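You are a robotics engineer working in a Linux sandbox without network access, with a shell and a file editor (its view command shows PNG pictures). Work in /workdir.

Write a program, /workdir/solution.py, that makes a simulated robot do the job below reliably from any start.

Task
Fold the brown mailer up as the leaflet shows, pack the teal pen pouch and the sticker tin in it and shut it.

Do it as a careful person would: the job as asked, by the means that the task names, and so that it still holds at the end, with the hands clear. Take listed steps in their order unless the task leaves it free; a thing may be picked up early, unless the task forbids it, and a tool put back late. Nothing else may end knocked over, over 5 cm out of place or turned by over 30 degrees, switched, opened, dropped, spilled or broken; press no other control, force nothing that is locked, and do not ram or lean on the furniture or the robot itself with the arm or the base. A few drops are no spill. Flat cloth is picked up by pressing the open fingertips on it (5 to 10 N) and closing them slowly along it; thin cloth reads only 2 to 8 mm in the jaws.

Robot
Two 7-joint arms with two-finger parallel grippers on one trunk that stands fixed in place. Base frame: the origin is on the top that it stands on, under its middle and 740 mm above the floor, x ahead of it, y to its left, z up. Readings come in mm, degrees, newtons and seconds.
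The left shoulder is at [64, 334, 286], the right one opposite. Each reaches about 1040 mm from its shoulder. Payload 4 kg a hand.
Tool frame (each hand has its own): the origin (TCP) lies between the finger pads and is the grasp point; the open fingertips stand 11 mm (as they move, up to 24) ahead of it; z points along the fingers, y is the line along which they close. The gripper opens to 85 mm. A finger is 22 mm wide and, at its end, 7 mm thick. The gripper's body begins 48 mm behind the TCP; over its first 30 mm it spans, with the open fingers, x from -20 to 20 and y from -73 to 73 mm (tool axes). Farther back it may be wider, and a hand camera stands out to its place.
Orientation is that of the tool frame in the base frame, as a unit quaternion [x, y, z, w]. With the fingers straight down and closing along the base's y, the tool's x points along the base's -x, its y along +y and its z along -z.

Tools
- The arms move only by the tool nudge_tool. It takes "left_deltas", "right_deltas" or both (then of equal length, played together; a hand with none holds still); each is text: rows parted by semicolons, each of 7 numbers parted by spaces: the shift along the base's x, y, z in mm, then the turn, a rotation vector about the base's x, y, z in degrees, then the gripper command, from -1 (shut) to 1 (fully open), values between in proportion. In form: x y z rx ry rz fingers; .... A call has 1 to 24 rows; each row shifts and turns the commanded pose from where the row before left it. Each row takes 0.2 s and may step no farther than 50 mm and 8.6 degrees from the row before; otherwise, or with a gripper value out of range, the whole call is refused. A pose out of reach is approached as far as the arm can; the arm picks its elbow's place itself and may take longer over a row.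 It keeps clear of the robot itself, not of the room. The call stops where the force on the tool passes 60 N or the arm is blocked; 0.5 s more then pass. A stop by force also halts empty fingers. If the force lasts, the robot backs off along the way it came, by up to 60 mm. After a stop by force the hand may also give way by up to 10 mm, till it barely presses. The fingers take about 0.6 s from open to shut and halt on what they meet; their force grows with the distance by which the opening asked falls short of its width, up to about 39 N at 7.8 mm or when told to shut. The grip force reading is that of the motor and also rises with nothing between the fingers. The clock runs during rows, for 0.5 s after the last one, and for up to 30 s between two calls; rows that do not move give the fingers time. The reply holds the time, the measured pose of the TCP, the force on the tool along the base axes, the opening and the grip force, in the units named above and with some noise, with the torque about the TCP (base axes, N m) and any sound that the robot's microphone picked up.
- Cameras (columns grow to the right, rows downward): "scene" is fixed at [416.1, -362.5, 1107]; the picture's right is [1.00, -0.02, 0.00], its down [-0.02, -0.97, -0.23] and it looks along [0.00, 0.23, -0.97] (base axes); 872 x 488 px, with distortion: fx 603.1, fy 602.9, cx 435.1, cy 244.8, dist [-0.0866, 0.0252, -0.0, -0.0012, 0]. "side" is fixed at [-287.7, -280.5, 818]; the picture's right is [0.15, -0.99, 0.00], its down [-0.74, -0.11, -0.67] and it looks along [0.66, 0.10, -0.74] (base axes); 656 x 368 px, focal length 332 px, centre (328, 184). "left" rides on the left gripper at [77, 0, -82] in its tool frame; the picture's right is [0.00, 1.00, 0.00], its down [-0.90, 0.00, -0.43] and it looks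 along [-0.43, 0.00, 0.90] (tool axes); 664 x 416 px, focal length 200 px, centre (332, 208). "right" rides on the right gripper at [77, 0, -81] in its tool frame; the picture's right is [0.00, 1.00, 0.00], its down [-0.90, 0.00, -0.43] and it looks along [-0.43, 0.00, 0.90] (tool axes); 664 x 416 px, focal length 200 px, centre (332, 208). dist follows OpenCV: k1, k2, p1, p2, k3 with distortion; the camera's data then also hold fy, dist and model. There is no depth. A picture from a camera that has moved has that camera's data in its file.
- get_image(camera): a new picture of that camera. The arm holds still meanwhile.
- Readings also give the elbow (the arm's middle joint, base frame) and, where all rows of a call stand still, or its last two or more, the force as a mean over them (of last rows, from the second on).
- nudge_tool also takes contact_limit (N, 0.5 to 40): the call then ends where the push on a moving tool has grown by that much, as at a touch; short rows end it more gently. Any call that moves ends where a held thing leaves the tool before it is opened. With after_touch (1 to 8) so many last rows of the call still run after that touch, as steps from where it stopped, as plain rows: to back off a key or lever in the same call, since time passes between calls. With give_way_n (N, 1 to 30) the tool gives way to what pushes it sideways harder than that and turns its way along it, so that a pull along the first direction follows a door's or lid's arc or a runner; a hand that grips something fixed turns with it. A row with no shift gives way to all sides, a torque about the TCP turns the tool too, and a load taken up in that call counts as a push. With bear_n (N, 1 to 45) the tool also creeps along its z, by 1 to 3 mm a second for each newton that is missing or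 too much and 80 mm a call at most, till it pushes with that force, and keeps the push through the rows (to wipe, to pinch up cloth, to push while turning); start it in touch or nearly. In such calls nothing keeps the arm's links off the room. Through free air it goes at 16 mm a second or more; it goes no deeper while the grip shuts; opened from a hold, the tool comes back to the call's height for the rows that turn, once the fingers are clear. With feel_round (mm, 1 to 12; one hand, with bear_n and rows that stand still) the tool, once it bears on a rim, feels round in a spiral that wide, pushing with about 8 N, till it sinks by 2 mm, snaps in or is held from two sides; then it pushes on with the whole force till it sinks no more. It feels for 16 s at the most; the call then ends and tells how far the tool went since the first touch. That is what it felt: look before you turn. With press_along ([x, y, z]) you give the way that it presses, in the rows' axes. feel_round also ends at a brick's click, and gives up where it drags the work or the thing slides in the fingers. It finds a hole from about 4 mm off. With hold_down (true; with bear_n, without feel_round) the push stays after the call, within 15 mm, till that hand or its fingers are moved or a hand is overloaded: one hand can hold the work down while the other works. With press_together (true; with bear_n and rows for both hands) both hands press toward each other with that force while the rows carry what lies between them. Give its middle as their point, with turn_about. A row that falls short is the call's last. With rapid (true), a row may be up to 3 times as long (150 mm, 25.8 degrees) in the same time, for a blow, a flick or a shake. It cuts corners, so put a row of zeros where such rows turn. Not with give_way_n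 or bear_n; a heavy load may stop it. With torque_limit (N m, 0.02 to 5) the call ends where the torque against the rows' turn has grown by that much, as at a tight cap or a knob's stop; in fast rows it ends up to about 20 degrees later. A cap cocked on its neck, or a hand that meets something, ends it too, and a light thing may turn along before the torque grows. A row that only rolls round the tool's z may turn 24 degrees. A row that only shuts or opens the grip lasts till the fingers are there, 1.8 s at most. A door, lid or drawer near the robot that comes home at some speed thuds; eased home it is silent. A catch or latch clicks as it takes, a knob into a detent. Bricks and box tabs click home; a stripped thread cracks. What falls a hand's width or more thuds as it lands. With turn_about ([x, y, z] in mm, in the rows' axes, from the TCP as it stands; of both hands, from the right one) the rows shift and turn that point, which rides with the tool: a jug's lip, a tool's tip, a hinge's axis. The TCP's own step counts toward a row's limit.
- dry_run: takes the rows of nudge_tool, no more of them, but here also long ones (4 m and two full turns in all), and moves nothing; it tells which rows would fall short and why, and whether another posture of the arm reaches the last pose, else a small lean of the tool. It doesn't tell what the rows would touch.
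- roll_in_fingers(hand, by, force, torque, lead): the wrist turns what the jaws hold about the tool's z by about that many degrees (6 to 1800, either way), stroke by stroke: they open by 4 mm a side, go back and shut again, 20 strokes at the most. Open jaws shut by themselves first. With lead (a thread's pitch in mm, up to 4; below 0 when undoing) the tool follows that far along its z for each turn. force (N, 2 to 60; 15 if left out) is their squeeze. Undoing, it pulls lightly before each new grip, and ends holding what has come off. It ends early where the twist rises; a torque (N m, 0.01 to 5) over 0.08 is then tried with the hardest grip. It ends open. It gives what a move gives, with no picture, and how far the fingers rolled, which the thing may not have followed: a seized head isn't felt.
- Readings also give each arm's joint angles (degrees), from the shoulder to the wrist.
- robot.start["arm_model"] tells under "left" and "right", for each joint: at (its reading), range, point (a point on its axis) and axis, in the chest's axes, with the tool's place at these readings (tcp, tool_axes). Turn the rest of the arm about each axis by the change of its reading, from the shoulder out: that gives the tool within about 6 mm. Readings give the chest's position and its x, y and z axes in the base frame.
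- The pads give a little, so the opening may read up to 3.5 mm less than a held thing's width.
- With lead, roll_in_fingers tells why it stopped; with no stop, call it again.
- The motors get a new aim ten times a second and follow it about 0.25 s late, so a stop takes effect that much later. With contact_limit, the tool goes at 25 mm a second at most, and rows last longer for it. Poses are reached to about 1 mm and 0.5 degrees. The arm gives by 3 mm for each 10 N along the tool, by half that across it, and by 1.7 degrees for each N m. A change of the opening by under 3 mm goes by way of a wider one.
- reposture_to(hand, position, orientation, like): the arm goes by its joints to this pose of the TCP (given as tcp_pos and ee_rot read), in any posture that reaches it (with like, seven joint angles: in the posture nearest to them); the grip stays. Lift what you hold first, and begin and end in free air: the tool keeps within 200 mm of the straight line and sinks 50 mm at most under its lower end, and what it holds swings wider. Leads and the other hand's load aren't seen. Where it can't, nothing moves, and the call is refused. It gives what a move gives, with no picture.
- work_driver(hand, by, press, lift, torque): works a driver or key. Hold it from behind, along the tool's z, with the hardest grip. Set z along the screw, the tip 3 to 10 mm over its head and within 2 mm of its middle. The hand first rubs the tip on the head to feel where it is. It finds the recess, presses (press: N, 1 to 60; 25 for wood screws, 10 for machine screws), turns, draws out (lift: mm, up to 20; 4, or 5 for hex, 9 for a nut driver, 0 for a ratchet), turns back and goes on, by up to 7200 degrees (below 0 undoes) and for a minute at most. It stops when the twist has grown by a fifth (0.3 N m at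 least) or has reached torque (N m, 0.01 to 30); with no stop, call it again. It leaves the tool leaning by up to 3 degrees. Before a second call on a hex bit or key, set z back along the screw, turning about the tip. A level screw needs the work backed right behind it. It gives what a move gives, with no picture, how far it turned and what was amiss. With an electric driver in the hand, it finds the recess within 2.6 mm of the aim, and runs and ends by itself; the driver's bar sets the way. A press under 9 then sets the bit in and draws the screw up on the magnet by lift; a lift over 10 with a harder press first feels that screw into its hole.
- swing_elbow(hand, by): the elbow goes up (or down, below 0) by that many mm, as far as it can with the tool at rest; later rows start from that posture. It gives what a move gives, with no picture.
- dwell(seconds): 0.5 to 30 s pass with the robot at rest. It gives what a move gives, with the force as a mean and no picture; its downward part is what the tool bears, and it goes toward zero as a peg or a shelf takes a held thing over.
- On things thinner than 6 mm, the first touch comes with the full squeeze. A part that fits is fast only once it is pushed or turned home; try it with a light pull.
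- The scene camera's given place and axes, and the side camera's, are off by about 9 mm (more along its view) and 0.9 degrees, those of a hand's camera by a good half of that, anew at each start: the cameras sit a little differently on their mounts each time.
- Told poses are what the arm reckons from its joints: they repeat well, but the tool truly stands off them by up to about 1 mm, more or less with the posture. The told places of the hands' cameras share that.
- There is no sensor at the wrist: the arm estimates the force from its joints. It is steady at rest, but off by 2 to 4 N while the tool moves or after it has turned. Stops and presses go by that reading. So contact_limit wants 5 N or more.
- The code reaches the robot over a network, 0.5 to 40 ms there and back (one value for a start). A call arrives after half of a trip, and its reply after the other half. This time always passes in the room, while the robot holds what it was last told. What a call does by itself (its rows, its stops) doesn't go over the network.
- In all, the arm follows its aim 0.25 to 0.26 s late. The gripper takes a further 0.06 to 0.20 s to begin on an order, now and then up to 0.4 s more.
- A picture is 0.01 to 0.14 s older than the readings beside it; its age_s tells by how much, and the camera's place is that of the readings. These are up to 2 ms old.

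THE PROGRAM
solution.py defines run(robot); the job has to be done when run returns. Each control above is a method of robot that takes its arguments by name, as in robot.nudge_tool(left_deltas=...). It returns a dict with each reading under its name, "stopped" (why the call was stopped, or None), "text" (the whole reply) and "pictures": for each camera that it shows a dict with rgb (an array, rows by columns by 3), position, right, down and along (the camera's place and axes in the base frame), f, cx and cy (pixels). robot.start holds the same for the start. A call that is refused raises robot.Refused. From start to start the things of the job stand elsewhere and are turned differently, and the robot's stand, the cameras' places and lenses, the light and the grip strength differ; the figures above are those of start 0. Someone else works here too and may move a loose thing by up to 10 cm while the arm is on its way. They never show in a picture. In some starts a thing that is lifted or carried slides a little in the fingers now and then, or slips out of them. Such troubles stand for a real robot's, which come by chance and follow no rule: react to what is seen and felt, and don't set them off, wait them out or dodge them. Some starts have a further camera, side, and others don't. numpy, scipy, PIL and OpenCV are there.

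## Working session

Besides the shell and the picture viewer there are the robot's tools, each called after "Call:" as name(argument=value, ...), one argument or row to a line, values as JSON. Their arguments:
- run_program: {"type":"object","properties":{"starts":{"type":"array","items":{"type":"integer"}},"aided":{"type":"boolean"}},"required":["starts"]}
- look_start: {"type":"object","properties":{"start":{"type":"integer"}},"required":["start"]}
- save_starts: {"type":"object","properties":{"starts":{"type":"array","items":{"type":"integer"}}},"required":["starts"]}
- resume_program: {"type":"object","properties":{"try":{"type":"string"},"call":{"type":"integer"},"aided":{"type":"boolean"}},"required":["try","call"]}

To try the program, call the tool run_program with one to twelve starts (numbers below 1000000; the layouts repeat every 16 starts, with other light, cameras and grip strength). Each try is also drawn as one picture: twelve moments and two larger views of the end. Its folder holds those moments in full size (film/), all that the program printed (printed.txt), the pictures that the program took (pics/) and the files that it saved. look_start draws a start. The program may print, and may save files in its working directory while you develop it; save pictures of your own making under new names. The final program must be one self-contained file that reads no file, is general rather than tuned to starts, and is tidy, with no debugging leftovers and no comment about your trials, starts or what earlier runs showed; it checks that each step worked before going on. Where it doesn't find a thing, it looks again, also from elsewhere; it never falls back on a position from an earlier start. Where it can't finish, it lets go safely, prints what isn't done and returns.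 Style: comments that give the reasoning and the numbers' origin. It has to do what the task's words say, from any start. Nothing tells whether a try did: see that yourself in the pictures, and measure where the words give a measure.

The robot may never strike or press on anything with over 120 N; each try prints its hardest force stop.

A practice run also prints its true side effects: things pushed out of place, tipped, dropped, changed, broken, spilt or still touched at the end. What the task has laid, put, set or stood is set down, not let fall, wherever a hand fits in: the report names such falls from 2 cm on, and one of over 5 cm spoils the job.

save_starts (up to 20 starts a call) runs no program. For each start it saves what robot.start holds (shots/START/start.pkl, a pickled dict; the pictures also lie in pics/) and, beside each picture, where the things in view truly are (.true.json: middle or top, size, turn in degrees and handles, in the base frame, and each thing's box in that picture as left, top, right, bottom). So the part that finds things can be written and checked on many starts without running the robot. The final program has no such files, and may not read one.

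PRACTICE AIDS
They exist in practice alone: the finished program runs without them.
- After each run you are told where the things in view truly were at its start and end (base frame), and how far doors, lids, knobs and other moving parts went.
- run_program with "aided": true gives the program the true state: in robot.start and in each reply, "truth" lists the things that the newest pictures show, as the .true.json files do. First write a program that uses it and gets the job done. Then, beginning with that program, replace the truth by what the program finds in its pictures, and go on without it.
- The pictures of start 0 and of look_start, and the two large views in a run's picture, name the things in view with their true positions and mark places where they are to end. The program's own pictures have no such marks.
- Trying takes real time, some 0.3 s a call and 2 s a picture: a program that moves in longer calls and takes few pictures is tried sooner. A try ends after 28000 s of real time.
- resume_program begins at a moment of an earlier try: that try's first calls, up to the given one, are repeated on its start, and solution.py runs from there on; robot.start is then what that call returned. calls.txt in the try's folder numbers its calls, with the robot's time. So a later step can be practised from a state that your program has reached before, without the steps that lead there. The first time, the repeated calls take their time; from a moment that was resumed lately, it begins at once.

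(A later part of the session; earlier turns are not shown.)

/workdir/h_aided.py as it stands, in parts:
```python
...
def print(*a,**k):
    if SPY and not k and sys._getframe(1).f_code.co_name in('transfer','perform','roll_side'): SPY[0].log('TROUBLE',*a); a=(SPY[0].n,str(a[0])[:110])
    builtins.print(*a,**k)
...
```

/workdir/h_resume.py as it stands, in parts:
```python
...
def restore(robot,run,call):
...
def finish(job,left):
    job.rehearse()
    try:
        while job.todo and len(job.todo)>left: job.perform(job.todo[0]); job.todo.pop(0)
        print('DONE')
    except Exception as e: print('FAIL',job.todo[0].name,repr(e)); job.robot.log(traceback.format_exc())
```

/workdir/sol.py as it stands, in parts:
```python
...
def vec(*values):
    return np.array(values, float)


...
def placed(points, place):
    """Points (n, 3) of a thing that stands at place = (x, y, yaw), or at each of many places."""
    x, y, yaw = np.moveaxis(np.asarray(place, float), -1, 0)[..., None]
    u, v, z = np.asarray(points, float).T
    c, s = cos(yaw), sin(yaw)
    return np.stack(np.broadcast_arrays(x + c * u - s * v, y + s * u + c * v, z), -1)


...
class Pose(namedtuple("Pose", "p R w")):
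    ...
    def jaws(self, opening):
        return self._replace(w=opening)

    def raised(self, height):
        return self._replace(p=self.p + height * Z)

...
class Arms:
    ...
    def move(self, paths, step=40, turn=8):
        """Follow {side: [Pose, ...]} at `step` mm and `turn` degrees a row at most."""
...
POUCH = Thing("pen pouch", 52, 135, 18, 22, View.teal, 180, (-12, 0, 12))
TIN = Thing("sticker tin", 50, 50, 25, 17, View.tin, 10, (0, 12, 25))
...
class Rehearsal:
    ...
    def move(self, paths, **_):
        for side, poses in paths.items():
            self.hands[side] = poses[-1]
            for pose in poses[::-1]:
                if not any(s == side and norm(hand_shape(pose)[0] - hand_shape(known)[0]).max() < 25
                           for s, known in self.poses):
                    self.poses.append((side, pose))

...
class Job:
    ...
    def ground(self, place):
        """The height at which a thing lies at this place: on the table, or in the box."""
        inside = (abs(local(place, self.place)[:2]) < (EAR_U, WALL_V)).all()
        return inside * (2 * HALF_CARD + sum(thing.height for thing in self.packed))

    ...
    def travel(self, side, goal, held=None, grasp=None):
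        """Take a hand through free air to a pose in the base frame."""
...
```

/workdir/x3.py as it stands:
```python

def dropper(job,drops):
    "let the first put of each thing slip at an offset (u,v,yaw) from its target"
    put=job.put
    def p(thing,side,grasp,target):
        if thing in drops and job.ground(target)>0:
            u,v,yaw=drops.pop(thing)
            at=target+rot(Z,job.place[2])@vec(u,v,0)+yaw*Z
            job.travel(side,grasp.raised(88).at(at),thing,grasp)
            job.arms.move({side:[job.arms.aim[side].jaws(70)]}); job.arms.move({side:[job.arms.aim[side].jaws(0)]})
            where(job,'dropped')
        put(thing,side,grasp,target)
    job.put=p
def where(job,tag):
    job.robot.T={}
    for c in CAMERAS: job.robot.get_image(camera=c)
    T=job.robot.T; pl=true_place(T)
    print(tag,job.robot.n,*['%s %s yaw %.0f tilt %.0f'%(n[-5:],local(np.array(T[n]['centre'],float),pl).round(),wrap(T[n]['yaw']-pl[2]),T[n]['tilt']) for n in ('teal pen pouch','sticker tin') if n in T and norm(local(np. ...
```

View /workdir/runs/070_start603/film.png

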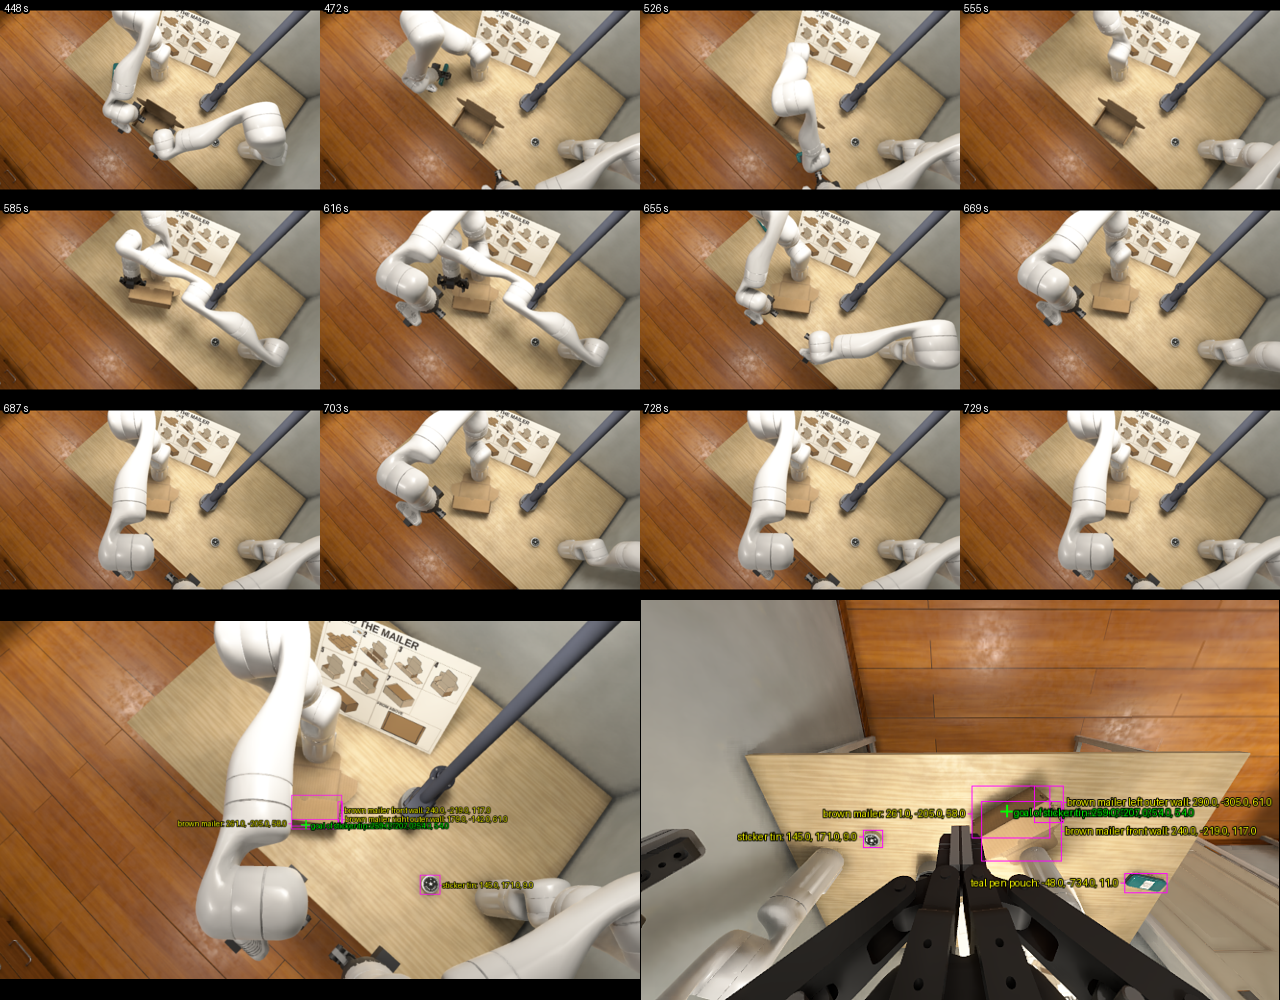

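```bash
cd /workdir && cat > y3.py <<'E'
def run(robot):
    job=restore(robot,'068_start603',270)
    put=job.put; drops={POUCH:(-172,80,25,190),TIN:(128,10,0,95)}
    def p(thing,side,grasp,target):
        if thing in drops and job.ground(target)>0:
            u,v,yaw,h=drops.pop(thing)
            at=placed([vec(u,v,0)],job.place)[0]+(target[2]+(90+yaw-180 if thing is POUCH else 0))*Z
            print('drop at',at)
            job.travel(side,grasp.raised(h).at(at),thing,grasp)
            job.arms.move({side:[job.arms.aim[side].jaws(70)]}); job.arms.move({side:[job.arms.aim[side].jaws(0)]})
            where(job,'dropped')
        put(thing,side,grasp,target)
    job.put=p
    finish(job,3); where(job,'end')
E
./mk h_aided.py h_resume.py x3.py y3.py
```

```text
(no output)
```

Call:
resume_program(
  try="068_start603",
  call=270,
  aided=true,
)

```text
start 603: the program ran to its end; ended at 648 s after 159 calls; force stops 0; side effects: none; picture: runs/071_start603/film.png
truly, at the start (base frame, mm): brown mailer middle [254.0, -154.0, 2.0], turned 115.0 degrees; teal pen pouch middle [228.0, -517.0, 11.0], turned -48.0 degrees; brown mailer inside top [250.0, -155.0, 3.0], turned 115.0 degrees; sticker tin middle [145.0, 171.0, 9.0], turned 133.0 degrees; brown mailer front wall middle [333.0, -117.0, 2.0], turned to 0.0 degrees (shut 90.0, open 0.0); brown mailer right front ear middle [282.0, -8.0, 2.0], turned to -0.0 degrees (shut 90.0, open 0.0); brown mailer left front ear middle [382.0, -226.0, 2.0], turned to -0.0 degrees (shut 90.0, open 0.0); brown mailer left inner wall middle [337.0, -334.0, 2.0], turned to 0.0 degrees (shut 90.0, open 0.0); brown mailer left wall top middle [323.0, -303.0, 2.0], turned to 0.0 degrees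 (shut 90.0, open 0.0)
truly, at the end (base frame, mm): brown mailer middle [309.0, -142.0, 2.0], turned 100.0 degrees; teal pen pouch middle [306.0, -144.0, 14.0], turned -170.0 degrees; brown mailer inside top [305.0, -143.0, 3.0], turned 100.0 degrees; sticker tin middle [311.0, -141.0, 34.0], turned 162.0 degrees; brown mailer front wall middle [368.0, -132.0, 33.0], turned to 84.3 degrees (shut 90.0, open 0.0); brown mailer lid middle [240.0, -154.0, 119.0], turned to -1.6 degrees (shut 90.0, open 0.0); brown mailer right wall top middle [293.0, -48.0, 64.0], turned to 91.8 degrees (shut 90.0, open 0.0); brown mailer left wall top middle [326.0, -236.0, 64.0], turned to 91.7 degrees (shut 90.0, open 0.0); brown mailer back wall middle [250.0, -153.0, 33.0], turned to 84.3 degrees (shut 90.0, open 0.0); brown mailer right front ear middle [327.0, -43.0, 34.0], turned to 89.4 degrees (shut 90.0, open 0.0); brown mailer left front ear middle [360.0, -230.0, 34.0], turned to 89.4 degrees (shut 90.0, open 0.0); brown mailer right inner wall middle [293.0, -52.0, 33.0], turned to 87.5 degrees (shut 90.0, open 0.0); brown mailer left inner wall middle [325.0, -232.0, 33.0], turned to 87.6 degrees (shut 90.0, open 0.0); brown mailer right outer wall middle [292.0, -45.0, 33.0], turned to 89.5 degrees (shut 90.0, open 0.0); brown mailer left outer wall middle [326.0, -239.0, 33.0], turned to 89.5 degrees (shut 90.0, open 0.0); brown mailer tuck flap middle [230.0, -156.0, 201.0], turned to -0.0 degrees (shut 90.0, open 0.0)
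truly, parts that move: brown mailer front wall turns from 90 (shut) to 0 (open) degrees: 0 at the start, 0 to 89.4 on the way, 84.3 at the end; brown mailer right front ear turns from 90 (shut) to 0 (open) degrees: -0 at the start, -0 to 89.4 on the way, 89.4 at the end; brown mailer left front ear turns from 90 (shut) to 0 (open) degrees: -0 at the start, -0 to 89.5 on the way, 89.4 at the end; brown mailer left inner wall turns from 90 (shut) to 0 (open) degrees: 0 at the start, 0 to 87.6 on the way, 87.6 at the end; brown mailer left wall top turns from 90 (shut) to 0 (open) degrees: 0 at the start, 0 to 93.5 on the way, 91.7 at the end; brown mailer right wall top turns from 90 (shut) to 0 (open) degrees: 92.9 at the start, 91.8 to 92.9 on the way, 91.8 at the end; brown mailer right lid wing turns from 90 (shut) to 0 (open) degrees: 0.1 at the start, 0.1 to 0.1 on the way, 0.1 at the end; brown mailer right outer wall turns from 90 (shut) to 0 (open) degrees: 89.6 at the start, 89.5 to 89.6 on the way, 89.5 at the end
280 pen pouch: it has been moved
drop at [ 262.7 -324.7  125. ]
dropped 314
315 pen pouch: it slipped out of the fingers
drop at [276.6 -18.  100.2]
dropped 387 pouch [-1.  3. 14.] yaw 90 tilt 180 r tin [130.   8.   9.] yaw 141 tilt 0
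388 sticker tin: it slipped out of the fingers
DONE
end 429 pouch [-1.  3. 14.] yaw 90 tilt 180 r tin [ 1. -2. 34.] yaw 62 tilt 0
```

```bash
cd /workdir && grep -E "TRANSFER|TROUBLE|LOOK|slide|FIND|SIGHT" runs/071_start603/log.txt | cut -c1-150 | head -70
```

```text
LOOK 1 [ 311 -142  100] moved 0 err [ 0. -0.  0.] be+=90(90) o+=90(90) t+=93(90) i+=86(90) fe-=90(90) be-=90(90) o-=90(90) t-=94(90) i-=86(90)
TRANSFER pouch 0.4 -1 y-4 lean12 [ 230 -514  132] [ 309 -142  190]
SIGHT 3 pen pouch True expected [ 228. -514.  131.] seen [ 192. -456.  113.] true ([187.0, -454.0, 11.0], -67.0, 0)
TROUBLE pen pouch: it has been moved
LOOK 5 [ 311 -141  100] moved 1 err [ 0.   0.8 -0.2] front=89(88)
TRANSFER pouch 0.4 -1 y-10 lean30 [ 192 -454  113] [ 290 -575  150]
LOOK 9 [ 312 -141  100] moved 0 err [ 0.2  0.9 -0.2] 
TRANSFER pouch 0.0 -1 y0 lean0 [ 290 -576  149] [ 309 -141  190]
TROUBLE pen pouch: it slipped out of the fingers
SIGHT 12 pen pouch False expected [ 289. -577.  149.] seen [ 289. -577.  149.] true ([276.0, -351.0, 11.0], 114.0, 180)
FIND pen pouch 0.76 [ 280. -346.  115.] sticker tin 0.75 [146. 171.  -7.]
SIGHT 14 pen pouch None expected [ 289. -577.  149.] seen [ 280. -346.  115.] true ([276.0, -351.0, 11.0], 114.0, 180)
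LOOK 15 [ 312 -141  100] moved 0 err [ 0.6  0.6 -0.2] back=85(85)
TRANSFER pouch 0.4 -1 y-40 lean15 [ 280 -346  115] [ 325 -505    0]
SIGHT 16 pen pouch True expected [ 280. -346.  115.] seen [ 280. -350.  114.] true ([276.0, -351.0, 11.0], 114.0, 180)
SIGHT 17 pen pouch True expected [ 280. -350.  114.] seen [ 281. -350.  114.] true ([276.0, -351.0, 11.0], 114.0, 180)
SIGHT 18 pen pouch True expected [ 325. -505.    0.] seen [ 326. -504.   -1.] true ([326.0, -500.0, 11.0], 0.0, 180)
LOOK 19 [ 312 -141  100] moved 1 err [ 0.1  0.6 -0.3] 
TRANSFER pouch 0.0 -1 y0 lean0 [ 326 -504   -1] [ 309 -141  189]
SIGHT 20 pen pouch True expected [ 326. -504.   -1.] seen [ 326. -503.    0.] true ([326.0, -500.0, 11.0], 0.0, 180)
SIGHT 21 pen pouch True expected [ 326. -503.    0.] seen [ 326. -503.   -1.] true ([326.0, -500.0, 11.0], 0.0, 180)
LOOK 22 [ 312 -143  100] moved 2 err [ 0.2 -0.9 -0.2] 
SIGHT 23 pen pouch True expected [ 309.6 -141.8  189.9] seen [ 307.6 -140.8   10. ] true ([306.0, -144.0, 14.0], -170.0, 180)
LOOK 24 [ 311 -143  100] moved 1 err [ 1.5 -0.9  0.1] front=84(84) fe+=89(90)
LOOK 25 [ 311 -143  100] moved 0 err [ 1.5 -0.8  0.1] 
LOOK 26 [ 309 -142  100] moved 2 err [ 0.2 -0.2  0.3] 
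TRANSFER r tin 0.1 1 y-9 lean25 [146 171  -7] [ 307 -142  100]
TROUBLE sticker tin: it slipped out of the fingers
SIGHT 29 sticker tin False expected [146. 174.  -3.] seen [146. 174.  -3.] true ([279.0, -15.0, 9.0], -119.0, 0)
FIND sticker tin 0.65 [280. -15.  -3.]
SIGHT 31 sticker tin None expected [146. 174.  -3.] seen [280. -15.  -3.] true ([279.0, -15.0, 9.0], -119.0, 0)
LOOK 32 [ 310 -141  100] moved 2 err [ 1.4  0.9 -0.1] 
TRANSFER r tin 0.1 -1 y-9 lean25 [280 -15 177] [ 308 -141   99]
LOOK 35 [ 310 -142  100] moved 2 err [ 0.7 -0.2  0.2] 
LOOK 37 [ 310 -142  100] moved 0 err [ 0.6 -0.3  0.2] 
LOOK 38 [ 310 -142  100] moved 0 err [ 0.6 -0.4  0.2] 
```

```bash
cd /workdir && sed -i 's/drops={POUCH:(-172,80,25,190),TIN:(128,10,0,95)}/drops={POUCH:(-133,-10,0,100),TIN:(60,125,0,215)}/' y3.py && ./mk h_aided.py h_resume.py x3.py y3.py
```

```text
(no output)
```

Call:
resume_program(
  try="068_start603",
  call=270,
  aided=true,
)

```text
start 603: the program ran to its end; ended at 652 s after 151 calls; force stops 0; side effects: order pouch was dropped, not set down; teal pen pouch was let fall 9 cm into its place; picture: runs/072_start603/film.png
truly, at the start (base frame, mm): brown mailer middle [254.0, -154.0, 2.0], turned 115.0 degrees; teal pen pouch middle [228.0, -517.0, 11.0], turned -48.0 degrees; brown mailer inside top [250.0, -155.0, 3.0], turned 115.0 degrees; sticker tin middle [145.0, 171.0, 9.0], turned 133.0 degrees; brown mailer front wall middle [333.0, -117.0, 2.0], turned to 0.0 degrees (shut 90.0, open 0.0); brown mailer right front ear middle [282.0, -8.0, 2.0], turned to -0.0 degrees (shut 90.0, open 0.0); brown mailer left front ear middle [382.0, -226.0, 2.0], turned to -0.0 degrees (shut 90.0, open 0.0); brown mailer left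 inner wall middle [337.0, -334.0, 2.0], turned to 0.0 degrees (shut 90.0, open 0.0); brown mailer left wall top middle [323.0, -303.0, 2.0], turned to 0.0 degrees (shut 90.0, open 0.0)
truly, at the end (base frame, mm): brown mailer middle [310.0, -136.0, 2.0], turned 98.0 degrees; teal pen pouch middle [342.0, -269.0, 11.0], turned -80.0 degrees; brown mailer inside top [306.0, -137.0, 3.0], turned 98.0 degrees; sticker tin middle [145.0, 171.0, 9.0], turned 133.0 degrees; brown mailer tuck flap middle [235.0, -147.0, 201.0], turned to -0.0 degrees (shut 90.0, open 0.0); brown mailer left lid wing middle [260.0, -255.0, 119.0], turned to 0.5 degrees (shut 90.0, open 0.0); brown mailer lid middle [243.0, -146.0, 119.0], turned to -0.5 degrees (shut 90.0, open 0.0); brown mailer left wall top middle [324.0, -230.0, 64.0], turned to 93.5 degrees (shut 90.0, open 0.0); brown mailer left outer wall middle [324.0, -233.0, 33.0], turned to 89.6 degrees (shut 90.0, open 0.0); brown mailer left inner wall middle [323.0, -226.0, 33.0], turned to 85.8 degrees (shut 90.0, open 0.0); brown mailer left back ear middle [290.0, -235.0, 34.0], turned to 89.5 degrees (shut 90.0, open 0.0); brown mailer right lid wing middle [227.0, -37.0, 119.0], turned to 0.1 degrees (shut 90.0, open 0.0); brown mailer front wall middle [366.0, -128.0, 33.0], turned to 89.4 degrees (shut 90.0, open 0.0); brown mailer back wall middle [251.0, -145.0, 33.0], turned to 85.0 degrees (shut 90.0, open 0.0); brown mailer right wall top middle [296.0, -42.0, 64.0], turned to 92.9 degrees (shut 90.0, open 0.0); brown mailer right inner wall middle [296.0, -46.0, 33.0], turned to 86.5 degrees (shut 90.0, open 0.0)
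truly, parts that move: brown mailer front wall turns from 90 (shut) to 0 (open) degrees: 0 at the start, 0 to 89.4 on the way, 89.4 at the end; brown mailer right front ear turns from 90 (shut) to 0 (open) degrees: -0 at the start, -0 to 89.5 on the way, 89.5 at the end; brown mailer left front ear turns from 90 (shut) to 0 (open) degrees: -0 at the start, -0 to 89.5 on the way, 89.5 at the end; brown mailer left inner wall turns from 90 (shut) to 0 (open) degrees: 0 at the start, 0 to 85.8 on the way, 85.8 at the end; brown mailer left wall top turns from 90 (shut) to 0 (open) degrees: 0 at the start, 0 to 93.5 on the way, 93.5 at the end; brown mailer right wall top turns from 90 (shut) to 0 (open) degrees: 92.9 at the start, 92.9 to 92.9 on the way, 92.9 at the end; brown mailer right lid wing turns from 90 (shut) to 0 (open) degrees: 0.1 at the start, 0.1 to 0.1 on the way, 0.1 at the end; brown mailer right outer wall turns from 90 (shut) to 0 (open) degrees: 89.6 at the start, 89.6 to 89.6 on the way, 89.6 at the end
280 pen pouch: it has been moved
drop at [ 344.3 -270.9  100. ]
dropped 314 pouch [-136.  -13.   11.] yaw -178 tilt 0
315 pen pouch: it slipped out of the fingers
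331 pack the pen pouch: the pen pouch is nowhere to be seen
349 pen pouch: it is not where it was
369 pack the pen pouch: the pen pouch is nowhere to be seen
387 pen pouch: it is not where it was
408 pack the pen pouch: the pen pouch is nowhere to be seen
FAIL pack the pen pouch SystemError('third try')
end 421 pouch [-136.  -13.   11.] yaw -178 tilt 0
```

```bash
cd /workdir && cat src/30_arms.py; grep -E "TRANSFER|TROUBLE|slide|FIND|SIGHT" runs/072_start603/log.txt | cut -c1-150 | head -40; cat pics.py
```

```text
# ---------------------------------------------------------------------------- the arms

# Lengths between shoulder, elbow, wrist and TCP, from the robot's arm model.
UPPER_ARM, FOREARM, HAND = 421, 314, 310
SHOULDER = {side: vec(60, side * 330, 286) for side in SIDES}
PAD = 11  # half the width of a finger


def hand_balls(opening):
    """Balls (x, y, z, radius; tool frame) that cover a hand. The last one is the wrist."""
    end = tip_length(opening)
    finger = [(opening / 2 + 4, end - 10, 12), (opening / 2 + 6, end - 30, 14),
              (0.4 * opening + 18, end - 55, 20), (opening / 8 + 40, -60, 23)]
    camera_and_mounts = [(80, 0, -100, 29), (-40, 0, -104, 24), (50, 0, -170, 42)]
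    body = [(0, 0, -82, 39), (0, 0, -130, 42), (0, 0, -190, 46), (0, 0, -250, 46),
            (0, 0, -HAND, 52)]
    fingers = [(0, side * y, z, radius) for side in SIDES for y, z, radius in finger]
    return np.array(fingers + camera_and_mounts + body, float)


def hand_shape(pose):
    """Centres and radii of the balls of a hand at `pose`."""
    balls = hand_balls(pose.w)
    return pose.p + balls[:, :3] @ pose.R.T, balls[:, 3]


def upright_elbow(side, wrist):
    """The elbow when it is in the vertical plane through shoulder and wrist."""
    reach = np.clip(norm(wrist - SHOULDER[side]), 150, UPPER_ARM + FOREARM - 1)[..., None]
    along = unit(wrist - SHOULDER[side])
    up = unit(Z - along * along[..., 2:])
    ahead = (UPPER_ARM ** 2 - FOREARM ** 2 + reach ** 2) / (2 * reach)
    return SHOULDER[side] + ahead * along + np.sqrt(UPPER_ARM ** 2 - ahead ** 2) * up


class Links:
    """One arm's model. For each step of the tool the robot turns the joints as little as it
    can. That lets the elbow drift sideways by 150 mm and more, in a way that can be foretold."""

    def __init__(self, start, side):
        model = start["arm_model"][ARM[side]]
        self.zero, self.range, self.axes = (np.array(model[key]) for key in ("at", "range", "axis"))
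        self.points = np.vstack([model["point"], model["tcp"]]) + start["chest position"]
        self.tool = np.transpose(model["tool_axes"])

    def posed(self, angles):
        """The joints' points and the TCP, the joints' axes, and the tool's orientation."""
        points, axes, R = self.points.copy(), self.axes.copy(), self.tool
        for k, angle in enumerate(angles - self.zero):
            turn = rot(axes[k], angle)
            points[k:] = points[k] + (points[k:] - points[k]) @ turn.T
            axes[k:], R = axes[k:] @ turn.T, turn @ R
        return points, axes, R

    def elbow(self, angles):
        return self.posed(angles)[0][3]

    def follow(self, angles, pose):
        """The joint angles near `angles` that put the tool at `pose`."""
        for _ in range(2):
            points, axes, R = self.posed(angles)
            slopes = np.c_[np.cross(axes, points[-1] - points[:-1]), HAND * axes].T
            miss = np.r_[pose.p - points[-1], HAND * Rotation.from_matrix(pose.R @ R.T).as_rotvec()]
            angles = angles + np.degrees(np.linalg.lstsq(slopes, miss, rcond=0.02)[0])
        return angles

    def swings(self, angles, pose, sense):
        """Postures for the same pose, with the upper arm rolled ever farther in one sense. They
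        are so close together that the tool strays by only about 1 mm between them."""
        low = np.minimum(self.range[:, 0] + 5, angles - 2)
        high = np.maximum(self.range[:, 1] - 5, angles + 2)
        postures = []
        while len(postures) < 40 and ((low < angles) & (angles < high)).all():
            postures.append(angles)
            angles = self.follow(angles + 7 * sense * np.eye(7)[2], pose)
        return postures[::3]


class Arms:
    """Turns paths of poses into rows for nudge_tool and keeps track of the commanded poses."""

    def __init__(self, robot):
        self.robot = robot
        self.reply = robot.start
        self.aim = {side: self.pose(side) for side in SIDES}
        self.links = {side: Links(robot.start, side) for side in SIDES}
        self.wall_gap = lambda points: np.full(len(points), np.inf)  # until the room has been seen
        self.clicks = 0

    def read(self, side, name):
        return np.array(self.reply[f"{ARM[side]}_{name}"], float)

    def pose(self, side):
        R = Rotation.from_quat(self.read(side, "ee_rot")).as_matrix()
        return Pose(self.read(side, "tcp_pos"), R, float(np.clip(self.read(side, "width"), 0, 85)))

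    def holds(self, side):
        """Whether the fingers are shut on something thicker than card."""
        return self.aim[side].w == 0 and self.read(side, "width") > 25

    def balls(self, side):
        """Balls (x, y, z, radius) that cover an arm as it stands, with what it holds."""
        pose, elbow = self.pose(side), self.read(side, "elbow")
        centres, radii = hand_shape(pose)
        balls = [np.c_[centres, radii], ball_chain(centres[-1], elbow, 50),
                 ball_chain(elbow, SHOULDER[side], 58), np.r_[SHOULDER[side], 72]]
        if self.holds(side):
            balls.append(ball_chain(*(pose.p + pose.R @ vec(x, 0, 20) for x in (-45, 45)), 30))
        return np.vstack(balls)

    def note(self, reply):
        self.reply = reply
        self.clicks += str(reply.get("heard", "")).count("click")

    def sync(self, *sides):
        for side in sides:
            self.aim[side] = self.pose(side).jaws(self.aim[side].w)

    def wait(self, seconds):
        self.note(self.robot.dwell(seconds=seconds))

    def rows(self, paths, step, turn):
        """Cut equally long paths into rows, so that the hands pass their waypoints together."""
        rows, here = [], {side: self.aim[side] for side in paths}
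        for poses in zip(*paths.values()):
            goal = dict(zip(paths, poses))
            shift = {s: goal[s].p - here[s].p for s in goal}
            twist = {s: Rotation.from_matrix(goal[s].R @ here[s].R.T).as_rotvec(degrees=True)
                     for s in goal}
            count = max(1, *(max(norm(shift[s]) / step, norm(twist[s]) / turn) for s in goal))
            rows += [{s: Pose(here[s].p + part * shift[s],
                              rot(twist[s], part * norm(twist[s])) @ here[s].R, goal[s].w)
                      for s in goal} for part in span(0, 1, 1.001 / count)]
            here = goal
        return rows

    def send(self, rows, **options):
        """One call of nudge_tool. Returns why it ended early, if it did."""
        for side in rows[0]:
            lines = []
            for pose in (row[side] for row in rows):
                twist = Rotation.from_matrix(pose.R @ self.aim[side].R.T).as_rotvec(degrees=True)
                numbers = *(pose.p - self.aim[side].p), *twist, np.clip(pose.w / 42.5 - 1, -1, 1)
                lines.append(" ".join(f"{number:.4f}" for number in numbers))
                self.aim[side] = pose
            options[f"{ARM[side]}_deltas"] = "; ".join(lines)
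        self.note(self.robot.nudge_tool(**options))
        why = self.reply["stopped"] or "".join(
            f"{key}: {value}" for key, value in self.reply.items() if "out of reach" in key)
        if why:
            self.sync(*SIDES)  # after a stop the robot aims both hands at where they are
        return why

    def move(self, paths, step=40, turn=8):
        """Follow {side: [Pose, ...]} at `step` mm and `turn` degrees a row at most."""
        rows, stops = self.rows(paths, step, turn), 0
        while rows:
            others = {side: self.aim[side] for side in SIDES if side not in rows[0]}
            count = self.mind_elbows(rows[:24])
            why = self.send(rows[:count])
            if not why:
                rows = rows[count:]
                continue
            last = int((re.findall(r"row (\d+)", why) or [count])[0]) - 1
            miss = max(norm(self.aim[side].p - pose.p) for side, pose in rows[last].items())
            stops += 1
            # Two stops are harmless: a row that falls just short, and "the held thing left",
            # which card also sets off when it springs from a finger that only pushed it.
            if "out of reach" in why and miss < 15 and stops < 8:
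                rows[last] = {side: self.aim[side] if f"{ARM[side]} hand" in why else pose
                              for side, pose in rows[last].items()}
            elif "held thing left" not in why or stops >= 8:
                raise Trouble(why)
            # The other hand gets its aim back, so that it keeps pressing.
            rest = [{**others, **row} for row in rows[last:]]
            rows = self.rows({side: [row[side] for row in rest] for side in SIDES}, 49, 8.5)

    def touch_down(self, side, lowest=26):
        """Lower a hand until it meets something. With a thing on the table the TCP is 28 up."""
        pose = self.aim[side]
        self.send(self.rows({side: [pose.raised(lowest - pose.p[2])]}, 30, 8), contact_limit=8)

    def foresee(self, side, path, angles=None):
        """At each pose of a path, the elbow's gap to the walls and the roll of the upper arm."""
        links, angles = self.links[side], self.read(side, "joint angles") if angles is None else angles
        postures = np.array(list(accumulate(path, links.follow, initial=angles))[1:])
        return self.wall_gap(np.array(list(map(links.elbow, postures)))), abs(postures[:, 2])

    def mind_elbows(self, rows):
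        """Swing an elbow if these rows would take it within 105 of a wall (it touches at 80) or
        roll its upper arm towards 90 degrees, where small steps can fling the elbow about.
        Returns how many of the rows may go before that has to be done again."""
        for side in rows[0]:
            path = [row[side] for row in rows]
            gaps, rolls = self.foresee(side, path)
            if gaps.min() < 105 or rolls.max() > 70:
                self.place_elbow(side, path)
                gaps, _ = self.foresee(side, path)
                rows = rows[:max(2, np.argmax(np.r_[gaps, 0] < 105))]
        return len(rows)

    def place_elbow(self, side, path=()):
        """With the tool at rest, swing the elbow as near to upright (no roll) as the walls allow,
        here and along the path to come."""
        def cost(angles):
            gaps, rolls = self.foresee(side, [pose, *path], angles)
            return (rolls.max() / 55) ** 2 + 15 * squeeze(gaps.min() - 80, 60)

        links, pose, now = self.links[side], self.aim[side], self.read(side, "joint angles")
        ways = [links.swings(now, pose, sense) for sense in SIDES]
        way = min((way[:end] for way in ways for end in range(1, len(way) + 1)),
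                  key=lambda postures: cost(postures[-1]))
        if cost(way[-1]) < cost(now) - 0.4:
            with suppress(self.robot.Refused):
                for angles in way[1:]:
                    self.reposture(side, pose, angles)

    def reposture(self, side, pose, angles):
        self.note(self.robot.reposture_to(
            hand=ARM[side], position=pose.p.tolist(), like=list(map(float, angles)),
            orientation=Rotation.from_matrix(pose.R).as_quat().tolist()))

    def twisted(self, side):
        """An upper arm that passes upright may roll half a turn and leave joints near their ends."""
        return abs(self.read(side, "joint angles")[[2, 4]]).max() > 100

    def untwist(self, side, pose):
        """Go by the joints to a pose in free air, with the elbow up and the rolls in mid range."""
        heading = atan2(*(pose.p - SHOULDER[side])[1::-1])
        self.reposture(side, pose, (heading * self.links[side].axes[0, 2], 10, 0, 80, 0, 90, 0))
        self.sync(side)

    def unfold(self, poses):
        """From any start, rise above the leaflet and go to {side: pose} in a good posture."""
        def high(side):
            out = (self.aim[side].p - SHOULDER[side])[:2]
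            x, y = SHOULDER[side][:2] + out * min(1, 520 / norm(out))
            return Pose(vec(x, y, 380), self.aim[side].R, poses[side].w)

        self.move({side: [high(side)] for side in SIDES})
        for side in sorted(SIDES, key=lambda s: s * self.aim[s].p[1]):  # the inner hand first
            self.untwist(side, poses[side])


TRANSFER pouch 0.4 -1 y-4 lean12 [ 230 -514  132] [ 309 -142  190]
SIGHT 3 pen pouch True expected [ 228. -514.  131.] seen [ 192. -456.  113.] true ([187.0, -454.0, 11.0], -67.0, 0)
TROUBLE pen pouch: it has been moved
TRANSFER pouch 0.4 -1 y-10 lean30 [ 192 -454  113] [ 290 -575  150]
TRANSFER pouch 0.0 -1 y0 lean0 [ 289 -576  149] [ 309 -142  190]
TROUBLE pen pouch: it slipped out of the fingers
SIGHT 12 pen pouch False expected [ 288. -579.  149.] seen [ 288. -579.  149.] true ([342.0, -269.0, 11.0], -80.0, 0)
FIND pen pouch 0.24 [ 288. -579.  149.] sticker tin 0.74 [146. 171.  -7.]
SIGHT 15 pen pouch False expected [ 288. -579.  149.] seen [ 288. -579.  149.] true ([342.0, -269.0, 11.0], -80.0, 0)
TROUBLE pack the pen pouch: the pen pouch is nowhere to be seen
FIND pen pouch 0.23 [ 288. -579.  149.] sticker tin 0.74 [145. 171.  -3.]
TRANSFER pouch 0.0 -1 y0 lean0 [ 288 -579  149] [ 307 -136  188]
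SIGHT 20 pen pouch False expected [ 288. -579.  149.] seen [ 288. -579.  149.] true ([342.0, -269.0, 11.0], -80.0, 0)
TROUBLE pen pouch: it is not where it was
SIGHT 21 pen pouch False expected [ 288. -579.  149.] seen [ 288. -579.  149.] true ([342.0, -269.0, 11.0], -80.0, 0)
FIND pen pouch 0.24 [ 288. -579.  149.] sticker tin 0.74 [146. 171.  -3.]
SIGHT 24 pen pouch False expected [ 288. -579.  149.] seen [ 288. -579.  149.] true ([342.0, -269.0, 11.0], -80.0, 0)
TROUBLE pack the pen pouch: the pen pouch is nowhere to be seen
FIND pen pouch 0.20 [ 288. -579.  149.] sticker tin 0.66 [146. 171.  -7.]
TRANSFER pouch 0.0 -1 y0 lean0 [ 288 -579  149] [ 307 -136  188]
SIGHT 29 pen pouch False expected [ 288. -579.  149.] seen [ 288. -579.  149.] true ([342.0, -269.0, 11.0], -80.0, 0)
TROUBLE pen pouch: it is not where it was
SIGHT 30 pen pouch False expected [ 288. -579.  149.] seen [ 288. -579.  149.] true ([342.0, -269.0, 11.0], -80.0, 0)
FIND pen pouch 0.24 [ 288. -579.  149.] sticker tin 0.74 [145. 171.  -7.]
SIGHT 33 pen pouch False expected [ 288. -579.  149.] seen [ 288. -579.  149.] true ([342.0, -269.0, 11.0], -80.0, 0)
TROUBLE pack the pen pouch: the pen pouch is nowhere to be seen
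FIND pen pouch 0.23 [ 288. -579.  149.] sticker tin 0.74 [145. 171.  -7.]
"pics.py RUN_startS name... : montage of a run's own pictures"
import sys,cv2,numpy as np
d='runs/'+sys.argv[1]+'/pics/'; ims=[]
import os; C=[l.split()[0] for l in open(d+'../calls.txt') if 'get_image' in l]; F=sorted((f for f in os.listdir(d) if f.endswith('png') and f[:3]!='000'),key=lambda f:int(f.split('_')[0]))
for n in sys.argv[2:]:
    n,*box=n.split(':'); im=cv2.imread(d+F[C.index(n)])
    if box: x,y,w=map(int,box); im=im[y:y+w*5//8,x:x+w]
    im=cv2.resize(im,(560,350),interpolation=cv2.INTER_AREA); cv2.putText(im,n,(5,20),0,.6,(0,0,255),2); ims.append(im)
while len(ims)%3 and len(ims)>3: ims.append(0*ims[0])
cv2.imwrite('v/a.png',np.vstack([np.hstack(ims[i:i+3]) for i in range(0,len(ims),3)]))
```

```bash
cd /workdir && cat src/40_vision.py; W=130 ./lg 072 603 305 352
```

```text
# ---------------------------------------------------------------------------- seeing

CAMERAS = ("scene", "left", "right")


def ball_chain(start, end, radius):
    """Balls (x, y, z, radius) that cover a rod."""
    count = int(norm(end - start) / radius) + 2
    return np.c_[np.linspace(start, end, count), np.full(count, radius)]


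# The robot's own fixed parts: the arms' columns, the trunk's foot, bracket, pole and head.
TRUNK = np.vstack([ball_chain(SHOULDER[s] * (1, 1, 0), SHOULDER[s], 50) for s in SIDES]
                  + [ball_chain(vec(0, 0, 30), vec(0, 0, 110), 50),
                     ball_chain(vec(20, 0, 130), vec(-80, 0, 130), 42),
                     ball_chain(vec(-10, 0, 130), vec(-165, 0, 760), 24), [(-140, 0, 870, 70)]])


class View:
    """One picture with its camera, and which of its pixels are not hidden by the robot.

    Card and table top differ little in brightness, but card is redder. `red` is a mix of the
    log colour ratios in which the wood's grain cancels; it is 0 for the table, about 1 for
    flat card, up to 4 for card in shade and more for the floor. `warm` is 1 for the table and
    near 0 for anything grey."""

    def __init__(self, camera, picture, robot_balls, table_colour=None):
        self.camera = camera
        self.told = np.array(picture["position"], float)
        self.axes = np.array([picture[k] for k in ("right", "down", "along")], float)
        self.focal = vec(picture["f"], picture.get("fy", picture["f"]))
        self.centre = vec(picture["cx"], picture["cy"])
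        self.dist = np.array(picture.get("dist", np.zeros(5)), float)
        self.error = np.zeros(6)  # how the camera sits off its told pose: shift, then turn

        logs = np.log(cv2.GaussianBlur(np.float32(picture["rgb"]), (0, 0), 0.7) + 4)
        red_green, green_blue = logs[..., 0] - logs[..., 1], logs[..., 1] - logs[..., 2]
        red = 32 * red_green - 13 * green_blue
        self.light = logs[..., 1]
        self.free = self.not_behind(robot_balls)
        overexposed = logs[..., 0] > np.log(254)
        if table_colour is None:
            table_colour = self.commonest_colour(np.dstack([red, green_blue, self.light]),
                                                 self.free * ~overexposed)
        self.table_colour = table_colour
        self.warm = 1 + (green_blue - table_colour[1]) / 0.24
        self.red = red - table_colour[0]
        self.red[overexposed & (self.warm > 0.6) & (self.red < 0.35)] = 0.35  # card or table
        self.light = self.light - table_colour[2]

    def commonest_colour(self, colours, usable):
        """The table's colour under this camera's cast. Wood and card are the commonest yellowish
        sight around the robot's feet, and of all that looks like them most is wood."""
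        def alike(a, b):
            return (abs(a - b) < (2.5, 0.08, 0.6)).all(-1)

        pixels = self.project(grid(np.arange(-200, 500, 25), np.arange(-500, 501, 25), [0]))
        column, row = pixels[self.sample(usable, pixels) > 0.99].astype(int).T
        near = colours[row, column] if len(row) else colours[usable > 0.99][::300]
        yellowish = np.exp(-((near[:, 1] - 0.29) / 0.13) ** 2)
        rough = near[np.argmax(alike(near, near[:, None]).sum(1) * yellowish)]
        return np.percentile(colours[alike(colours, rough) & (usable > 0)], 40, axis=0)

    def not_behind(self, balls):
        height, width = self.light.shape
        pixels = grid(np.arange(1.5, height, 4), np.arange(1.5, width, 4))[:, ::-1]
        flat = cv2.undistortPoints(((pixels - self.centre) / self.focal)[:, None], np.eye(3),
                                   self.dist)[:, 0]
        rays = unit(np.c_[flat, np.ones(len(flat))]) @ self.axes
        to_ball, radius = balls[:, :3] - self.told, balls[:, 3] + 3
        tangent = norm(to_ball) ** 2 - radius ** 2
        hit = rays @ to_ball[tangent > 0].T > np.sqrt(tangent[tangent > 0])
        return cv2.resize(np.float32(~hit.any(1)).reshape(-1, len(np.arange(1.5, width, 4))),
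                          (width, height))

    @property
    def position(self):
        return self.told + self.error[:3] @ self.axes

    def project(self, points):
        """Pixels of points in the base frame; far outside the picture if behind the camera."""
        seen = (points - self.position) @ (self.axes.T @ rot(self.error[3:], norm(self.error[3:])))
        flat = np.clip(seen[..., :2] / np.maximum(seen[..., 2:], 1e-3), -3, 3)
        if self.dist.any():
            k1, k2, p1, p2, k3 = self.dist
            r2 = np.minimum(norm(flat)[..., None] ** 2, 2.5)
            skew = vec(p2, p1)
            flat = flat * (1 + r2 * (k1 + r2 * (k2 + r2 * k3)) + 2 * (flat @ skew)[..., None])
            flat += r2 * skew
        return flat * self.focal + self.centre

    @staticmethod
    def sample(image, pixels):
        return ndimage.map_coordinates(image, np.moveaxis(pixels[..., ::-1], -1, 0), order=1)

    def wood(self):
        """Table top or flat card."""
        return (abs(self.warm - 1.1) < 0.65) & (abs(self.red - 0.3) < 1.7)

    def card(self):
        return self.wood() * np.clip(self.red + 0.1, 0, 1)

    def floor(self):
        return (self.warm > 1.9) | (self.red > 3)

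    def paper(self):
        return (self.warm < 0.6) * np.clip((self.light + 0.8) / 0.7, 0, 1)

    def teal(self):
        return self.red < -8

    def tin(self):
        """Grey like the tin's bare metal, and better still black like its label."""
        return (self.warm < 0.6) * ~self.teal() * np.clip(0.4 - self.light, 0.8, 1)

    def lone(self):
        """Things are small patches in the wood; the robot, the leaflet and the walls are large."""
        patches, _ = ndimage.label(~self.wood())
        return np.where(np.bincount(patches.ravel())[patches] < 4000, 1, 0.4)


def evidence_map(views, evidence, xs, ys, z):
    """The mean of evidence(view), over the views that see them, for a level grid of points."""
    points = grid(xs, ys, [z])
    total, seen = 0, 0.3
    for view in views:
        pixels = view.project(points)
        free = view.sample(view.free, pixels)
        total = total + free * view.sample(np.float32(evidence(view)), pixels)
        seen = seen + free
    return np.float32(total / seen).reshape(len(xs), len(ys))


def locate(views, is_thing, inside, outside, middle, reach, cell, yaws, allowed=None):
    """The place (x, y, yaw) within `reach` of `middle` where the points `inside` look most like
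    a thing and the points `outside` least, and how well they do (1 at best, 0 by chance)."""
    points = np.vstack([inside, outside])
    weights = np.r_[np.full(len(inside), 0.5 / len(inside)),
                    np.full(len(outside), -0.5 / len(outside))]
    half = int(norm(points[:, :2]).max() / cell) + 2
    xs, ys = (m + np.arange(-reach - half * cell, reach + half * cell, cell) for m in middle[:2])
    maps = {z: evidence_map(views, lambda view: 2.0 * is_thing(view) - 1, xs, ys, z)
            for z in np.unique(points[:, 2])}
    spots = grid(xs, ys, [0]).reshape(len(xs), len(ys), 3)
    mask = (norm(spots[..., :2] - middle[:2]) < reach) & (allowed(spots) if allowed else True)
    best = -2, None
    for yaw in yaws:
        cells = np.round(placed(points, (0, 0, yaw))[:, :2] / cell).astype(int) + half
        score = 0
        for z, level in maps.items():
            kernel = np.zeros((2 * half + 1, 2 * half + 1), np.float32)
            np.add.at(kernel, tuple(cells[points[:, 2] == z].T), weights[points[:, 2] == z])
            score = score + cv2.filter2D(level, -1, kernel, borderType=cv2.BORDER_CONSTANT)
        score = np.where(mask, cv2.GaussianBlur(score, (0, 0), 1), -1)
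        i, j = np.unravel_index(score.argmax(), score.shape)
        if score[i, j] > best[0]:
            best = score[i, j], vec(xs[i], ys[j], yaw)
    return best[::-1]


def find_blank(views, middle=(350, 0), reach=700, yaws=range(-180, 180, 3)):
    """Roughly where the flat blank lies: card inside its outline, none in a band around it."""
    points = grid(np.arange(-270, 271, 6), np.arange(-150, 296, 6), [HALF_CARD])
    column, row = (points[:, :2].astype(int) + 300).T
    gap = ndimage.distance_transform_edt(LABELS < 0)[row, column]
    return locate(views, View.card, points[gap == 0], points[(gap > 4) & (gap < 30)],
                  middle, reach, 5, yaws)


# The leaflet's stand: half its size, where its face meets the table, and how far back the
# face goes for each mm of height.
LEAFLET_HALF, LEAFLET_FRONT, LEAFLET_SLOPE = vec(210, 97, 133), -90, 0.51


def find_leaflet(views, on_table):
    """Where the leaflet stands: white along the border of its face and not just beyond."""
    def face(across, heights):
        across, height = grid(across, heights).T
        return np.c_[across, LEAFLET_FRONT + LEAFLET_SLOPE * height, np.maximum(height, 10)]

    across, heights = np.arange(-195, 196, 15), (10, 70, 130, 190, 255)
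    inside = np.vstack([face(across, (10, 255)), face((-198, -185, 185, 198), heights)])
    outside = np.vstack([face(across, (-40, 285)), face((-240, -225, 225, 240), heights)])
    return locate(views, View.paper, inside, outside, (200, 0), 900, 8, np.arange(-180, 180, 4),
                  lambda points: on_table(points) > 110)


def find_table(views):
    """The table's four edges as (outward direction, distance from the origin, is it a wall).
    The top is the rectangle that holds the most wood and the least else. An edge counts as a
    wall unless the floor shows right behind it."""
    steps = np.arange(-1300, 1300, 8)
    points = grid(steps, steps)
    wood = evidence_map(views, lambda v: 1.5 * v.wood() - 0.5 - 4 * v.floor(),
                        steps, steps, 0).ravel()
    floor = evidence_map(views, lambda v: v.floor() - 0.4, steps, steps, 0).ravel()
    wood /= 1 + (norm(points) / 800) ** 4  # far off, doors and shelves pass for wood
    points, wood, floor = points[wood != 0], wood[wood != 0], floor[wood != 0]

    def rectangle(angle):
        outward = np.array([(cos(angle + 90 * k), sin(angle + 90 * k)) for k in range(4)])
        distance, limit, wall = outward @ points.T, np.full(4, 300.0), [True] * 4
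        for k in (0, 2, 1, 3) * 2:
            lane = (distance[k - 1] < limit[k - 1]) & (distance[k - 3] < limit[k - 3])
            lane &= distance[k] >= 0
            limit[k] = np.bincount(distance[k, lane].astype(int), wood[lane], 1).cumsum().argmax() + 4
            wall[k] = floor[lane & (abs(distance[k] - limit[k] - 90) < 70)].sum() <= 0
        return wood[(distance.T < limit).all(1)].sum(), list(zip(outward, limit, wall))

    rough = max(range(-45, 45, 5), key=lambda angle: rectangle(angle)[0])
    return max(map(rectangle, range(rough - 3, rough + 4)), key=lambda found: found[0])[1]


class Thing(namedtuple("Thing", "name width length corner height looks symmetry leans")):
    """A flat thing with rounded corners. In its own frame x runs across it and y along it."""

    def outline(self, grow, z):
        """Points around it, `grow` outside its rim."""
        core = vec(self.width, self.length, 0) / 2 - self.corner * vec(1, 1, 0)
        angles = np.arange(5, 360, 10)
        outward = np.c_[cos(angles), sin(angles), 0 * angles]
        radius = self.corner + grow
        flanks = grid((-core[0] - radius, core[0] + radius), np.arange(-core[1], core[1], 6), [0])
        return np.vstack([np.sign(outward) * core + radius * outward, flanks]) + z * Z

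    def balls(self):
        """Balls (x, y, z, radius) that cover it."""
        end = (self.length - self.width) / 2 * Y
        return ball_chain(self.height / 2 * Z - end, self.height / 2 * Z + end, self.width / 2)

    def find(self, views, allowed, middle=(300, 0), reach=900, ground=0):
        """Its place and score (see `locate`), if it lies at the height `ground`."""
        def looks(view):
            return self.looks(view) * (view.lone() if reach > 200 else 1)

        top = ground + self.height - 2
        inside = np.vstack([self.outline(grow, top) for grow in (-2, -5, -8, -11)])
        outside = np.vstack([self.outline(grow, top) for grow in (3, 6, 10, 14)])
        place, _ = locate(views, looks, inside, outside, middle, reach, 4,
                          range(0, self.symmetry, 10), allowed)
        return locate(views, looks, inside, outside, place, 15, 1, place[2] + np.arange(-7, 8),
                      allowed)

    def on_edge(self):
        """The thing as it looks when it stands on its narrow side."""
        return self._replace(width=self.height, corner=self.height / 2, height=0.7 * self.width,
                             symmetry=180)

    def turned_like(self, place, other):
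        """The same place, counted with the yaw that is nearest to the other's."""
        return place - Z * self.symmetry * round((place[2] - other[2]) / self.symmetry)


POUCH = Thing("pen pouch", 52, 135, 18, 22, View.teal, 180, (-12, 0, 12))
TIN = Thing("sticker tin", 50, 50, 25, 17, View.tin, 10, (0, 12, 25))


306 499s transfer>pick l[239 -156 260] F[1 3 -4] w40 r*[-426 98 11] F[2 -2 -0] w76
307 501s transfer>pick l[239 -156 260] F[1 3 -5] w40 r*[-427 98 5] F[1 -2 1] w52
308 502s transfer>pick l[238 -156 260] F[1 3 -5] w40 r*[-426 98 20] F[2 -1 -1] w52
309 508s travel>go_to l[239 -156 260] F[1 2 -4] w40 r*[-134 -10 105] F[1 -2 -0] w52
310 508s transfer>p l[238 -156 260] F[2 2 -3] w40 r*[-134 -10 110] F[1 -2 -0] w71 | heard: thud
311 510s transfer>p l[239 -156 260] F[2 2 -4] w40 r*[-134 -10 102] F[2 -2 -0] w0
315 515s travel>go_to l[239 -156 260] F[2 3 -7] w40 r*[1 -23 89] F[3 -3 -0] w0
TROUBLE pen pouch: it slipped out of the fingers
316 516s transfer>let_go l[239 -156 260] F[1 3 -7] w40 r*[1 -23 89] F[4 -3 -0] w24
317 517s transfer>let_go l[238 -156 260] F[1 4 -7] w40 r*[0 -23 159] F[2 -2 -1] w24
SIGHT 12 pen pouch False expected [ 288. -579.  149.] seen [ 288. -579.  149.] true ([342.0, -269.0, 11.0], -80.0, 0)
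319 522s travel>go_to l[239 -156 260] F[1 2 -6] w40 r*[-128 -47 381] F[1 -3 -2] w0
320 525s travel>go_to l*[383 -138 380] F[2 3 -6] w0 r[-128 -47 381] F[1 -3 -1] w0
324 528s travel>go_to l[383 -138 380] F[2 4 -6] w0 r*[32 -116 380] F[1 -2 -0] w0
325 531s travel>go_to l*[209 -148 380] F[3 2 -8] w0 r[32 -116 380] F[0 -2 0] w0
FIND pen pouch 0.24 [ 288. -579.  149.] sticker tin 0.74 [146. 171.  -7.]
329 535s travel>go_to l[209 -148 380] F[1 2 -7] w0 r*[60 -10 121] F[2 -2 0] w0
SIGHT 15 pen pouch False expected [ 288. -579.  149.] seen [ 288. -579.  149.] true ([342.0, -269.0, 11.0], -80.0, 0)
TROUBLE pack the pen pouch: the pen pouch is nowhere to be seen
332 537s release>let_go l*[209 -148 380] F[2 2 -6] w24 r*[60 -9 121] F[2 -2 -0] w24
333 538s release>let_go l*[209 -147 451] F[2 4 -6] w24 r*[60 -17 190] F[2 -2 -1] w24
334 542s travel>go_to l[209 -147 451] F[2 2 -7] w24 r*[-128 -46 380] F[2 -1 -1] w0
335 545s travel>go_to l*[383 -137 380] F[2 4 -7] w0 r[-128 -46 380] F[2 -2 0] w0
LOOK 17 [ 310 -136   98] moved 9 err [0.2 0.4 0.3] back=85(85)
FIND pen pouch 0.23 [ 288. -579.  149.] sticker tin 0.74 [145. 171.  -3.]
===== pack the pen pouch
PLAN +1[ 310 -135   98] +1 -1 -1 -1
342 550s travel>go_to l[381 -127 380] F[1 4 -5] w0 r*[-140 -10 130] F[1 -1 -0] w0
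343 554s travel>go_to l*[141 -10 130] F[2 2 -6] w0 r[-139 -10 130] F[1 -1 -0] w0
LOOK 19 [ 310 -136   99] moved 1 err [0.1 0.2 0.2] 
TRANSFER pouch 0.0 -1 y0 lean0 [ 288 -579  149] [ 307 -136  188]
347 558s travel>go_to l*[160 -72 260] F[3 2 -6] w40 r[-139 -10 130] F[1 -1 -0] w0
348 562s travel>go_to l[160 -72 260] F[2 3 -8] w40 r*[-435 88 86] F[2 -0 -0] w77
SIGHT 20 pen pouch False expected [ 288. -579.  149.] seen [ 288. -579.  149.] true ([342.0, -269.0, 11.0], -80.0, 0)
TROUBLE pen pouch: it is not where it was
350 563s transfer>let_go l[160 -72 260] F[3 3 -7] w40 r*[-435 88 90] F[2 -0 0] w85
351 564s transfer>let_go l[160 -72 260] F[1 2 -6] w40 r*[-435 87 160] F[1 -2 -2] w85
SIGHT 21 pen pouch False expected [ 288. -579.  149.] seen [ 288. -579.  149.] true ([342.0, -269.0, 11.0], -80.0, 0)
```

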